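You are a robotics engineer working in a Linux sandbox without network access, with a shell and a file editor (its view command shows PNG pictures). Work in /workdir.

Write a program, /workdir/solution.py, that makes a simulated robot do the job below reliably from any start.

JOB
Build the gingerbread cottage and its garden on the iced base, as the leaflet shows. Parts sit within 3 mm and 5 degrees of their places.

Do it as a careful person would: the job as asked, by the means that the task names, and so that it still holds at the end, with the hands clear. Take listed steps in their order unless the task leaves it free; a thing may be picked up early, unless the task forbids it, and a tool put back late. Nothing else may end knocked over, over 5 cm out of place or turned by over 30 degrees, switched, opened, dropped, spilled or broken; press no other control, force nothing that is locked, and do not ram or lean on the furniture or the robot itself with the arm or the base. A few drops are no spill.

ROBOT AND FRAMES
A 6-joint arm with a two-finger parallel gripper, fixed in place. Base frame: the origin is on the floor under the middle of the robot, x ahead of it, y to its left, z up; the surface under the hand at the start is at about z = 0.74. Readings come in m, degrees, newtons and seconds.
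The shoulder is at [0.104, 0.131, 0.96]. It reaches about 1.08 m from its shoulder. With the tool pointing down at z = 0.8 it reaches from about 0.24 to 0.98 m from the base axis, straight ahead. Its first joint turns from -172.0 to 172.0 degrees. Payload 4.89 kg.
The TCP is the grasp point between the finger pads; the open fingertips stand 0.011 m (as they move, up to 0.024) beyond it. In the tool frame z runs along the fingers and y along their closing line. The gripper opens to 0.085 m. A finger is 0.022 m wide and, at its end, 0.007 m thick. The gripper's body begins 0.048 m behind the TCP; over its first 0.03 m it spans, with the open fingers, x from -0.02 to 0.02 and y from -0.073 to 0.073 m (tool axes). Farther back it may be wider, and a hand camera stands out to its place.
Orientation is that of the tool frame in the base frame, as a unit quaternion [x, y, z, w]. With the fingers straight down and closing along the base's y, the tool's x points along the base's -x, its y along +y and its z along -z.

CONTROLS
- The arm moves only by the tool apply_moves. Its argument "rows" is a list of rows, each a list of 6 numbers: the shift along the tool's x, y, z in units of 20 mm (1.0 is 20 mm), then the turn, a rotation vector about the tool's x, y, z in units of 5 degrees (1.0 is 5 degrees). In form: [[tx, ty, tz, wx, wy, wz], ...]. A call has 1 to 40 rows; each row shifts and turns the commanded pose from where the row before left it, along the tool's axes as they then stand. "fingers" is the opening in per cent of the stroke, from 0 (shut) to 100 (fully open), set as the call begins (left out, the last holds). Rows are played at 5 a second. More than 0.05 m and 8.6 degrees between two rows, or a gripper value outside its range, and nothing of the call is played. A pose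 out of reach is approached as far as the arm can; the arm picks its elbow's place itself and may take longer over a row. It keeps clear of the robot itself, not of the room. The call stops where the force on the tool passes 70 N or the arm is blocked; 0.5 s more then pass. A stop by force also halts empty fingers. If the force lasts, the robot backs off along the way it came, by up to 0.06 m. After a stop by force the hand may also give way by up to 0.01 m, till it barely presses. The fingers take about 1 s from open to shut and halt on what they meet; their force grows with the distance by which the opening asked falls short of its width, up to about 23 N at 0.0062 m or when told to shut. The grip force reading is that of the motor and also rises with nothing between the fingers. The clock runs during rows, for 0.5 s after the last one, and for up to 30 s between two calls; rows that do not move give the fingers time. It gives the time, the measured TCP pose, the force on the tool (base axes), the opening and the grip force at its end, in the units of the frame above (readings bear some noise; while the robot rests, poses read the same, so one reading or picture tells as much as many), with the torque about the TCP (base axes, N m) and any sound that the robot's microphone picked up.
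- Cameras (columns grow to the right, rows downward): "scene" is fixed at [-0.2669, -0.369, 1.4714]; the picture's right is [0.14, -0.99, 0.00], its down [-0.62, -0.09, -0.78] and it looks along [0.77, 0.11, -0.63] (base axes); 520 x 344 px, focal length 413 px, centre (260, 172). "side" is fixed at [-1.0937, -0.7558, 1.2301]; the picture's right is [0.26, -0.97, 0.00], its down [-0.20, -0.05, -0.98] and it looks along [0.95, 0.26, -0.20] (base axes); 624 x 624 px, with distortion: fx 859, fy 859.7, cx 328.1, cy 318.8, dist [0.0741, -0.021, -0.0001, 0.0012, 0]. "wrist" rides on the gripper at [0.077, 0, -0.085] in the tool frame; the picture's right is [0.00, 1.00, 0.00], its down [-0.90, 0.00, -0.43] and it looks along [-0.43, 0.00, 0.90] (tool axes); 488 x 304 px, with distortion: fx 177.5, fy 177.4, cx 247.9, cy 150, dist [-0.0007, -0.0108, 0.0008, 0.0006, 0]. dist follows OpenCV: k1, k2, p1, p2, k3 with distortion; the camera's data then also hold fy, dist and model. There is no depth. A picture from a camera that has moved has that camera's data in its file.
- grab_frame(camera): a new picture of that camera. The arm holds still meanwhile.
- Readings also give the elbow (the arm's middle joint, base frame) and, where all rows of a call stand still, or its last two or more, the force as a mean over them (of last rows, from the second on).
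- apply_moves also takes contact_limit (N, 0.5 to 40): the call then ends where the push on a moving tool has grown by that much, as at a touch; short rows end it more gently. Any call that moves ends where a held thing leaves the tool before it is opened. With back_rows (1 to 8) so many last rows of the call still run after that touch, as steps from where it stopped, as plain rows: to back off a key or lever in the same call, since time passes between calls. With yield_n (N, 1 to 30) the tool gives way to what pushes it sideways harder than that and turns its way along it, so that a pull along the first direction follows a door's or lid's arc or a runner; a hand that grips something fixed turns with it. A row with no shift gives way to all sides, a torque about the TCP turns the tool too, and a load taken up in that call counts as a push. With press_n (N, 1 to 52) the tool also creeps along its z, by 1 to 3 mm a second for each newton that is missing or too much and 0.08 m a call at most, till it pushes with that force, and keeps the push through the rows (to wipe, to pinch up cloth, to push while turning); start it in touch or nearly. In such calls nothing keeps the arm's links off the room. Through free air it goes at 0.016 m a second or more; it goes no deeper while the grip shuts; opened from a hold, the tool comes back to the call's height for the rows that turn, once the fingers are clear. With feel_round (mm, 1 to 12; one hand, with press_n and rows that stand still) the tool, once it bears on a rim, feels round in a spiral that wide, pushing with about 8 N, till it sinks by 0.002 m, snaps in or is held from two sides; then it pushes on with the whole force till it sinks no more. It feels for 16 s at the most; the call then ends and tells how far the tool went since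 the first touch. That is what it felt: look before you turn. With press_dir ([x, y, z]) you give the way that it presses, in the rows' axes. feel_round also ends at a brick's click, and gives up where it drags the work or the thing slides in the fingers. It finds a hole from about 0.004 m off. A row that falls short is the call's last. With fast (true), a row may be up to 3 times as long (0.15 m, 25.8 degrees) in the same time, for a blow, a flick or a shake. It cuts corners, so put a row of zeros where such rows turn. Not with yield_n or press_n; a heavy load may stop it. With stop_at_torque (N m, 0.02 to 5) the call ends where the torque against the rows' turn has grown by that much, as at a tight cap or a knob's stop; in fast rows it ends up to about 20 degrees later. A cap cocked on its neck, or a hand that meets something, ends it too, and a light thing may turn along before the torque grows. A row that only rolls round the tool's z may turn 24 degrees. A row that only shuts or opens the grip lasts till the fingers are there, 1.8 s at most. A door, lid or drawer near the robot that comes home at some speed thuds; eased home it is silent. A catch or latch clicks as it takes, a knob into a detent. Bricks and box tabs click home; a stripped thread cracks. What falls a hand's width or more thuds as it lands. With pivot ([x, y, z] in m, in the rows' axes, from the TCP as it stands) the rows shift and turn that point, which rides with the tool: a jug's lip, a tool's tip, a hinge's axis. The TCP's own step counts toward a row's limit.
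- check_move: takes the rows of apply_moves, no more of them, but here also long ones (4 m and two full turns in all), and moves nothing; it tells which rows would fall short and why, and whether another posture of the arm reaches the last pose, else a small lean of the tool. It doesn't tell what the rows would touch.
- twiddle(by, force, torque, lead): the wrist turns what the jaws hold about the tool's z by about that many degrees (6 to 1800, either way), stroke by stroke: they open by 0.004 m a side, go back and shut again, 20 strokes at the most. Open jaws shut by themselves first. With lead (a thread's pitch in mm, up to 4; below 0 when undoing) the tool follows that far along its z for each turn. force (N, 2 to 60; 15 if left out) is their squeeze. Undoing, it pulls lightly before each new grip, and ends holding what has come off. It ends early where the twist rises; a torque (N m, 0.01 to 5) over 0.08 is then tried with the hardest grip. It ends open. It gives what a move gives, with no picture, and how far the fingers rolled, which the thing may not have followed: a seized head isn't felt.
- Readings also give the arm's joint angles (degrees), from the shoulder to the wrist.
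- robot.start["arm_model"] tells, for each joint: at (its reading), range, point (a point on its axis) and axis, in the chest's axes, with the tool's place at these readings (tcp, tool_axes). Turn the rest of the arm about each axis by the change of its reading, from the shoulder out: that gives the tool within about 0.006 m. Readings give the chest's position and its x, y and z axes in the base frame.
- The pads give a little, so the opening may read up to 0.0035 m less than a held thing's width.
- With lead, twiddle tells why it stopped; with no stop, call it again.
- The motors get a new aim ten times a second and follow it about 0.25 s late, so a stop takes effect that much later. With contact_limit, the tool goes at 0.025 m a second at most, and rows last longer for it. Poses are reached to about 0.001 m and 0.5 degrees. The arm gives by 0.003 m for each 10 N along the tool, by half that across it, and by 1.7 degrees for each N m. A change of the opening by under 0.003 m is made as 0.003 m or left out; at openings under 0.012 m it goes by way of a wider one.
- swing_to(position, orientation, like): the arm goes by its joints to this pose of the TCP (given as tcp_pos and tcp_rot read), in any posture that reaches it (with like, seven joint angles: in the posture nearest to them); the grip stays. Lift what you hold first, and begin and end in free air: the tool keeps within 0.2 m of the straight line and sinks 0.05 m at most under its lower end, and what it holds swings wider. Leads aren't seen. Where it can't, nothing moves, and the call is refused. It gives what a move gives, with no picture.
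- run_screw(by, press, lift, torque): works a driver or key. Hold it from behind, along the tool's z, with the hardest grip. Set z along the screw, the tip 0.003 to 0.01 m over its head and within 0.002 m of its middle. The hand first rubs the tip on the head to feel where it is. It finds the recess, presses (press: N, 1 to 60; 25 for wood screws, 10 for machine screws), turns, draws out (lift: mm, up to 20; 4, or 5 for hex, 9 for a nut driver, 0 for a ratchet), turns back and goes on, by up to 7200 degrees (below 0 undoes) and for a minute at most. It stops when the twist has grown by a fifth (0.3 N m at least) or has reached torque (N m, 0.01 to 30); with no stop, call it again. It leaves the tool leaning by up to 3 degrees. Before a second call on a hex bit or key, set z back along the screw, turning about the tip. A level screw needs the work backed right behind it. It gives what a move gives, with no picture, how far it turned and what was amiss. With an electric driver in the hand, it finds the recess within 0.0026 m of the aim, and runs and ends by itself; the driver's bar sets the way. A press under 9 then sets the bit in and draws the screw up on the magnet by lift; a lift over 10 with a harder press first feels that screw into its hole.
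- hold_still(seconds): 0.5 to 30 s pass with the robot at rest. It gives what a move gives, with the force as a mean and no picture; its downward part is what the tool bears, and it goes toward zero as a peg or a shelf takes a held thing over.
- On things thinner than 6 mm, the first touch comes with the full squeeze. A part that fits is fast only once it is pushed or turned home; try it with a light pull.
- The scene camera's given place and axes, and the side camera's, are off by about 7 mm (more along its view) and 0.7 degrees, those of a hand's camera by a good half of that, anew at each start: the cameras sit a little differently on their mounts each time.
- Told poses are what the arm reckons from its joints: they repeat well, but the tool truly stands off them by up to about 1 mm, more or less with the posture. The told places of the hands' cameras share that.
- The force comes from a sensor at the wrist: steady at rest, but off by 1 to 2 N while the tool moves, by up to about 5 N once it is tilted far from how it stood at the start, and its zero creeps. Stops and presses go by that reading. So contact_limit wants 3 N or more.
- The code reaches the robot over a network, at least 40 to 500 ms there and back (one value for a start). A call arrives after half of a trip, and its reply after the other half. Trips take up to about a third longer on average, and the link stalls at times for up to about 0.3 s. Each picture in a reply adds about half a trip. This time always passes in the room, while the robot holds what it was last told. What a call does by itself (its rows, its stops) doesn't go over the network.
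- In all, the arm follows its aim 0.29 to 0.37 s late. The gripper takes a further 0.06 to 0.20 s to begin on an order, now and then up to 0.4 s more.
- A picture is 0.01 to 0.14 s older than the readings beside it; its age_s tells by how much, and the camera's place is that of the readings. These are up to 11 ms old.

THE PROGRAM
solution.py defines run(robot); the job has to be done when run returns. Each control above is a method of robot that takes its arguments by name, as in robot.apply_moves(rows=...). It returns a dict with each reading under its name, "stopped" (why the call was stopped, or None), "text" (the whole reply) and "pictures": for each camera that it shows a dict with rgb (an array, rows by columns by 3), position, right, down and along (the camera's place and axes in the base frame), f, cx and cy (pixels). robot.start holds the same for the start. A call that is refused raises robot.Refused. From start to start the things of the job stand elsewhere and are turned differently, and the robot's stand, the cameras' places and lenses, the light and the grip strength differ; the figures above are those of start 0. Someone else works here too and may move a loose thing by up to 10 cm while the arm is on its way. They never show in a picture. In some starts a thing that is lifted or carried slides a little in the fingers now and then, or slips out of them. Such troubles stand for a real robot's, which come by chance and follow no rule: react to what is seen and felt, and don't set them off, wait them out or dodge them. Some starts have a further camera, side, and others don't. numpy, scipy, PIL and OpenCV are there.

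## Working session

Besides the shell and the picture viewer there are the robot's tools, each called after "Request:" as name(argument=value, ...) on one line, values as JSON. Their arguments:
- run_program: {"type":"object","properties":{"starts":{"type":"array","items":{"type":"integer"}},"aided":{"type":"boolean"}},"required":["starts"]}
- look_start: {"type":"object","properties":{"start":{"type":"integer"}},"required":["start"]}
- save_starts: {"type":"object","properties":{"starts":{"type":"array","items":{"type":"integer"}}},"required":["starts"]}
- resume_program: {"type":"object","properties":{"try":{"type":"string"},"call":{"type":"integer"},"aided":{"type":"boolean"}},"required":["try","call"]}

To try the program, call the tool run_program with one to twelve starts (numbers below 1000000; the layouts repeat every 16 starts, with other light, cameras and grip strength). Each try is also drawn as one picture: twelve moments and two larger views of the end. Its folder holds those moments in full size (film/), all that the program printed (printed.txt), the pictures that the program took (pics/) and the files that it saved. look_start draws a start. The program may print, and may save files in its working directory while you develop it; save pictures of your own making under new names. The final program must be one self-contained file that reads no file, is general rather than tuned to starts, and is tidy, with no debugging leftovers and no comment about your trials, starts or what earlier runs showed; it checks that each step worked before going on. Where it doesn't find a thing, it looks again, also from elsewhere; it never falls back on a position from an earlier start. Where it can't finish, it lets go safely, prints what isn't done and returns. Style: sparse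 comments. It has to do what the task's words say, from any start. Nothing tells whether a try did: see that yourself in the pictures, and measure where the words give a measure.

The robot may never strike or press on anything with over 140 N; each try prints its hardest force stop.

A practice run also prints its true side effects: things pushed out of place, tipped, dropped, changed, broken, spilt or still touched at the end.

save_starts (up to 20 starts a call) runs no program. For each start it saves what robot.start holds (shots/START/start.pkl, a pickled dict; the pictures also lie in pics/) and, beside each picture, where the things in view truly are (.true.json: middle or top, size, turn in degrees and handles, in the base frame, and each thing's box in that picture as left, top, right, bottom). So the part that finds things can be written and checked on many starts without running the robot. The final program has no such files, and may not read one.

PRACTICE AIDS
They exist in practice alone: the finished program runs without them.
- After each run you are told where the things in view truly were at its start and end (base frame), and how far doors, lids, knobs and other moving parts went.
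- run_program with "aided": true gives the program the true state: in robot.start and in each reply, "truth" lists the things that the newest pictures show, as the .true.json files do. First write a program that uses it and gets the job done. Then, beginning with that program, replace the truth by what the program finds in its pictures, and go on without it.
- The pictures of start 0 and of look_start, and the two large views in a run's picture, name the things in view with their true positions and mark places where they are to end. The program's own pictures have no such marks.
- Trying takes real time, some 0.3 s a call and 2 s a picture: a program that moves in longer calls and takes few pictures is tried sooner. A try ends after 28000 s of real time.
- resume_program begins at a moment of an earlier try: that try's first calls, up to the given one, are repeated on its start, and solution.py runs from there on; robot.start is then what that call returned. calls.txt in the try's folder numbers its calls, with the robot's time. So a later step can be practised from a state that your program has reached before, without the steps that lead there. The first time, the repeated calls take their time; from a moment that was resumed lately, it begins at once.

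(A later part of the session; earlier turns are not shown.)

```bash
cd /workdir && ls runs/061_start510; tail -4 runs/061_start510/calls.txt | cut -c1-250; for d in runs/061_start*; do echo "$d $(wc -l < $d/calls.txt) thud:$(grep -ci 'thud' $d/calls.txt) crack:$(grep -ci 'crack' $d/calls.txt) left:$(grep -ci 'left the tool' $d/calls.txt)"; done; grep -n -i 'left the tool\|thud' runs/061_start*/calls.txt | cut -c1-260; tail -qn1 runs/061_start500/calls.txt runs/061_start511/calls.txt | cut -c1-200
cat > solution.py <<'E'
def run(robot):
    seen = {}
    for reply in (robot.start, robot.grab_frame(camera='scene'), robot.grab_frame(camera='wrist')):
        for k, t in enumerate(reply.get('truth') or []):
            seen[(t['name'], tuple(t['centre']))] = t
    for t in seen.values():
        print({k: v for k, v in t.items() if k not in ('box', 'boxes', 'handles', 'size')})
E
```

```text
calls.txt
film
film.png
pics
printed.txt
solution.py
320 632.4 s grab_frame
321 635.5 s apply_moves
322 635.5 s grab_frame
323 637.2 s apply_moves
runs/061_start500 338 thud:0 crack:0 left:0
runs/061_start501 296 thud:0 crack:0 left:0
runs/061_start502 342 thud:0 crack:0 left:0
runs/061_start503 290 thud:0 crack:0 left:0
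runs/061_start504 301 thud:0 crack:0 left:0
runs/061_start505 338 thud:0 crack:0 left:0
runs/061_start506 274 thud:0 crack:0 left:0
runs/061_start507 287 thud:0 crack:0 left:0
runs/061_start508 364 thud:0 crack:0 left:0
runs/061_start509 294 thud:0 crack:0 left:0
runs/061_start510 323 thud:0 crack:0 left:0
runs/061_start511 384 thud:0 crack:0 left:0
338 737.5 s apply_moves
384 783.2 s apply_moves
```

Request:
resume_program(try="061_start510", call=323, aided=true)

```text
start 510: the program ran to its end; ended at 637 s after 2 calls; force stops 0; side effects: none; picture: runs/062_start510/film.png
truly, at the start (base frame, m): gingerbread wall middle [0.704, -0.138, 0.783], turned -135.0 degrees; gingerbread wall middle [0.753, -0.187, 0.783], turned -135.0 degrees; door gable middle [0.803, -0.237, 0.809], turned -135.0 degrees; window gable middle [0.852, -0.286, 0.809], turned -135.0 degrees; gingerbread roof middle [0.329, -0.527, 0.763], turned -45.0 degrees; gingerbread roof middle [0.4, -0.608, 0.763], turned -50.0 degrees; striped candy stick middle [0.283, -0.643, 0.77], turned -135.0 degrees; notched tree biscuit middle [0.477, -0.654, 0.791], turned -135.0 degrees; pointed tree biscuit middle [0.407, -0.725, 0.802], turned -135.0 degrees; orange lollipop middle [0.729, -0.474, 0.754], turned 112.0 degrees
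truly, at the end (base frame, m): gingerbread wall middle [0.617, -0.374, 0.791], turned 135.0 degrees; gingerbread wall middle [0.558, -0.433, 0.791], turned 135.0 degrees; door gable middle [0.56, -0.375, 0.827], turned -135.0 degrees; window gable middle [0.617, -0.432, 0.827], turned -135.0 degrees; gingerbread roof middle [0.614, -0.376, 0.867], turned 45.0 degrees; gingerbread roof middle [0.561, -0.429, 0.867], turned -135.0 degrees; striped candy stick middle [0.588, -0.402, 0.892], turned -135.0 degrees; notched tree biscuit middle [0.483, -0.451, 0.799], turned -135.0 degrees; pointed tree biscuit middle [0.482, -0.45, 0.81], turned 135.0 degrees; orange lollipop middle [0.543, -0.515, 0.798], turned -151.0 degrees; iced cottage base middle [0.562, -0.421, 0.759], turned -135.0 degrees; grey biscuit board middle [0.562, -0.421, 0.755], turned -135.0 degrees
{'name': 'gingerbread wall', 'centre': [0.617, -0.374, 0.791], 'yaw': 135.0, 'tilt': 0, 'foot_top_z': [0.758, 0.824]}
{'name': 'gingerbread wall', 'centre': [0.558, -0.433, 0.791], 'yaw': 135.0, 'tilt': 0, 'foot_top_z': [0.758, 0.824]}
{'name': 'door gable', 'centre': [0.56, -0.375, 0.827], 'yaw': -135.0, 'tilt': 0, 'foot_top_z': [0.768, 0.886]}
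{'name': 'window gable', 'centre': [0.617, -0.432, 0.827], 'yaw': -135.0, 'tilt': 0, 'foot_top_z': [0.768, 0.886]}
{'name': 'gingerbread roof', 'centre': [0.614, -0.376, 0.867], 'yaw': 45.0, 'tilt': 45, 'foot_top_z': [0.831, 0.903]}
{'name': 'gingerbread roof', 'centre': [0.561, -0.429, 0.867], 'yaw': -135.0, 'tilt': 45, 'foot_top_z': [0.831, 0.903]}
{'name': 'striped candy stick', 'centre': [0.588, -0.402, 0.892], 'yaw': -135.0, 'tilt': 12, 'foot_top_z': [0.885, 0.899]}
{'name': 'notched tree biscuit', 'centre': [0.483, -0.451, 0.799], 'yaw': -135.0, 'tilt': 0, 'foot_top_z': [0.758, 0.84]}
{'name': 'pointed tree biscuit', 'centre': [0.482, -0.45, 0.81], 'yaw': 135.0, 'tilt': 0, 'foot_top_z': [0.758, 0.862]}
{'name': 'orange lollipop', 'centre': [0.543, -0.515, 0.798], 'yaw': -151.0, 'tilt': 2, 'foot_top_z': [0.758, 0.839]}
{'name': 'iced cottage base', 'centre': [0.562, -0.421, 0.759], 'yaw': -135.0, 'tilt': 0, 'foot_top_z': [0.75, 0.768]}
{'name': 'grey biscuit board', 'centre': [0.562, -0.421, 0.755], 'yaw': -135.0, 'tilt': 0, 'foot_top_z': [0.74, 0.77]}
```

Request:
resume_program(try="061_start511", call=384, aided=true)

```text
start 511: the program ran to its end; ended at 783 s after 2 calls; force stops 0; side effects: none; picture: runs/063_start511/film.png
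truly, at the start (base frame, m): gingerbread wall middle [0.739, -0.173, 0.783], turned -135.0 degrees; gingerbread wall middle [0.788, -0.223, 0.783], turned -135.0 degrees; door gable middle [0.838, -0.272, 0.809], turned -135.0 degrees; window gable middle [0.887, -0.322, 0.809], turned -135.0 degrees; gingerbread roof middle [0.364, -0.562, 0.763], turned -45.0 degrees; gingerbread roof middle [0.435, -0.633, 0.763], turned -45.0 degrees; striped candy stick middle [0.318, -0.679, 0.77], turned -135.0 degrees; notched tree biscuit middle [0.513, -0.689, 0.791], turned -135.0 degrees; pointed tree biscuit middle [0.442, -0.76, 0.802], turned -135.0 degrees; orange lollipop middle [0.866, -0.165, 0.76], turned 62.0 degrees; iced cottage base middle [0.598, -0.456, 0.759], turned -135.0 degrees; grey biscuit board middle [0.598, -0.456, 0.755], turned -135.0 degrees
truly, at the end (base frame, m): gingerbread wall middle [0.652, -0.409, 0.791], turned 135.0 degrees; gingerbread wall middle [0.593, -0.468, 0.791], turned 135.0 degrees; door gable middle [0.595, -0.409, 0.827], turned -135.0 degrees; window gable middle [0.652, -0.466, 0.827], turned -135.0 degrees; gingerbread roof middle [0.65, -0.411, 0.867], turned 45.0 degrees; gingerbread roof middle [0.597, -0.465, 0.867], turned -135.0 degrees; striped candy stick middle [0.623, -0.439, 0.892], turned -135.0 degrees; notched tree biscuit middle [0.518, -0.486, 0.799], turned -135.0 degrees; pointed tree biscuit middle [0.518, -0.486, 0.81], turned 135.0 degrees; orange lollipop middle [0.575, -0.55, 0.798], turned 88.0 degrees; iced cottage base middle [0.597, -0.456, 0.759], turned -135.0 degrees; grey biscuit board middle [0.597, -0.456, 0.755], turned -135.0 degrees
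{'name': 'gingerbread wall', 'centre': [0.652, -0.409, 0.791], 'yaw': 135.0, 'tilt': 0, 'foot_top_z': [0.758, 0.824]}
{'name': 'gingerbread wall', 'centre': [0.593, -0.468, 0.791], 'yaw': 135.0, 'tilt': 0, 'foot_top_z': [0.758, 0.824]}
{'name': 'door gable', 'centre': [0.595, -0.409, 0.827], 'yaw': -135.0, 'tilt': 0, 'foot_top_z': [0.768, 0.886]}
{'name': 'window gable', 'centre': [0.652, -0.466, 0.827], 'yaw': -135.0, 'tilt': 0, 'foot_top_z': [0.768, 0.886]}
{'name': 'gingerbread roof', 'centre': [0.65, -0.411, 0.867], 'yaw': 45.0, 'tilt': 45, 'foot_top_z': [0.831, 0.903]}
{'name': 'gingerbread roof', 'centre': [0.597, -0.465, 0.867], 'yaw': -135.0, 'tilt': 45, 'foot_top_z': [0.831, 0.903]}
{'name': 'striped candy stick', 'centre': [0.623, -0.439, 0.892], 'yaw': -135.0, 'tilt': 56, 'foot_top_z': [0.884, 0.9]}
{'name': 'notched tree biscuit', 'centre': [0.518, -0.486, 0.799], 'yaw': -135.0, 'tilt': 0, 'foot_top_z': [0.758, 0.84]}
{'name': 'pointed tree biscuit', 'centre': [0.518, -0.486, 0.81], 'yaw': 135.0, 'tilt': 0, 'foot_top_z': [0.758, 0.862]}
{'name': 'orange lollipop', 'centre': [0.575, -0.55, 0.798], 'yaw': 88.0, 'tilt': 1, 'foot_top_z': [0.758, 0.839]}
{'name': 'iced cottage base', 'centre': [0.597, -0.456, 0.759], 'yaw': -135.0, 'tilt': 0, 'foot_top_z': [0.75, 0.768]}
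{'name': 'grey biscuit board', 'centre': [0.597, -0.456, 0.755], 'yaw': -135.0, 'tilt': 0, 'foot_top_z': [0.74, 0.77]}
```

Request:
resume_program(try="061_start500", call=338, aided=true)

```text
start 500: the program ran to its end; ended at 738 s after 2 calls; force stops 0; side effects: none; picture: runs/064_start500/film.png
truly, at the start (base frame, m): gingerbread wall middle [0.739, -0.032, 0.783], turned -135.0 degrees; gingerbread wall middle [0.788, -0.081, 0.783], turned -135.0 degrees; door gable middle [0.841, -0.134, 0.809], turned -135.0 degrees; window gable middle [0.887, -0.18, 0.809], turned -135.0 degrees; gingerbread roof middle [0.364, -0.421, 0.763], turned -45.0 degrees; gingerbread roof middle [0.435, -0.491, 0.763], turned -45.0 degrees; striped candy stick middle [0.318, -0.537, 0.77], turned -135.0 degrees; notched tree biscuit middle [0.513, -0.548, 0.791], turned -135.0 degrees; pointed tree biscuit middle [0.442, -0.619, 0.802], turned -135.0 degrees; orange lollipop middle [0.827, -0.078, 0.76], turned -46.0 degrees; iced cottage base middle [0.598, -0.315, 0.759], turned -135.0 degrees; grey biscuit board middle [0.598, -0.315, 0.755], turned -135.0 degrees
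truly, at the end (base frame, m): gingerbread wall middle [0.653, -0.267, 0.791], turned 135.0 degrees; gingerbread wall middle [0.593, -0.327, 0.791], turned 135.0 degrees; door gable middle [0.595, -0.268, 0.827], turned -135.0 degrees; window gable middle [0.652, -0.325, 0.827], turned -135.0 degrees; gingerbread roof middle [0.651, -0.271, 0.867], turned 45.0 degrees; gingerbread roof middle [0.598, -0.324, 0.867], turned -135.0 degrees; striped candy stick middle [0.624, -0.296, 0.892], turned -135.0 degrees; notched tree biscuit middle [0.518, -0.344, 0.799], turned -135.0 degrees; pointed tree biscuit middle [0.518, -0.345, 0.81], turned 135.0 degrees; orange lollipop middle [0.577, -0.409, 0.798], turned -45.0 degrees; iced cottage base middle [0.597, -0.315, 0.759], turned -135.0 degrees; grey biscuit board middle [0.598, -0.315, 0.755], turned -135.0 degrees; cottage leaflet middle [0.95, -0.44, 0.873], turned -116.0 degrees
{'name': 'gingerbread wall', 'centre': [0.653, -0.267, 0.791], 'yaw': 135.0, 'tilt': 0, 'foot_top_z': [0.758, 0.824]}
{'name': 'gingerbread wall', 'centre': [0.593, -0.327, 0.791], 'yaw': 135.0, 'tilt': 0, 'foot_top_z': [0.758, 0.824]}
{'name': 'door gable', 'centre': [0.595, -0.268, 0.827], 'yaw': -135.0, 'tilt': 0, 'foot_top_z': [0.768, 0.886]}
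{'name': 'window gable', 'centre': [0.652, -0.325, 0.827], 'yaw': -135.0, 'tilt': 1, 'foot_top_z': [0.768, 0.886]}
{'name': 'gingerbread roof', 'centre': [0.651, -0.271, 0.867], 'yaw': 45.0, 'tilt': 45, 'foot_top_z': [0.831, 0.903]}
{'name': 'gingerbread roof', 'centre': [0.598, -0.324, 0.867], 'yaw': -135.0, 'tilt': 45, 'foot_top_z': [0.831, 0.903]}
{'name': 'striped candy stick', 'centre': [0.624, -0.296, 0.892], 'yaw': -135.0, 'tilt': 1, 'foot_top_z': [0.886, 0.898]}
{'name': 'notched tree biscuit', 'centre': [0.518, -0.344, 0.799], 'yaw': -135.0, 'tilt': 0, 'foot_top_z': [0.758, 0.84]}
{'name': 'pointed tree biscuit', 'centre': [0.518, -0.345, 0.81], 'yaw': 135.0, 'tilt': 0, 'foot_top_z': [0.758, 0.862]}
{'name': 'orange lollipop', 'centre': [0.577, -0.409, 0.798], 'yaw': -45.0, 'tilt': 0, 'foot_top_z': [0.758, 0.839]}
{'name': 'iced cottage base', 'centre': [0.597, -0.315, 0.759], 'yaw': -135.0, 'tilt': 0, 'foot_top_z': [0.75, 0.768]}
{'name': 'grey biscuit board', 'centre': [0.598, -0.315, 0.755], 'yaw': -135.0, 'tilt': 0, 'foot_top_z': [0.74, 0.77]}
{'name': 'cottage leaflet', 'centre': [0.95, -0.44, 0.873], 'yaw': -116.0, 'tilt': 0, 'foot_top_z': [0.74, 1.005]}
```

```bash
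cd /workdir && cp runs/061_start500/solution.py solution.py && cmp solution.py tmp/solution_061.py && cmp solution.py core.py && python3 -c "import solution; print(solution.run)" && grep -nE "open\(|pickle|truth|imwrite|np\.save|np\.load|import os|TODO|debug" solution.py; wc -l solution.py; python3 -m pyflakes solution.py 2>/dev/null
```

```text
<function run at 0x7fb6d6e00680>
1927 solution.py
```

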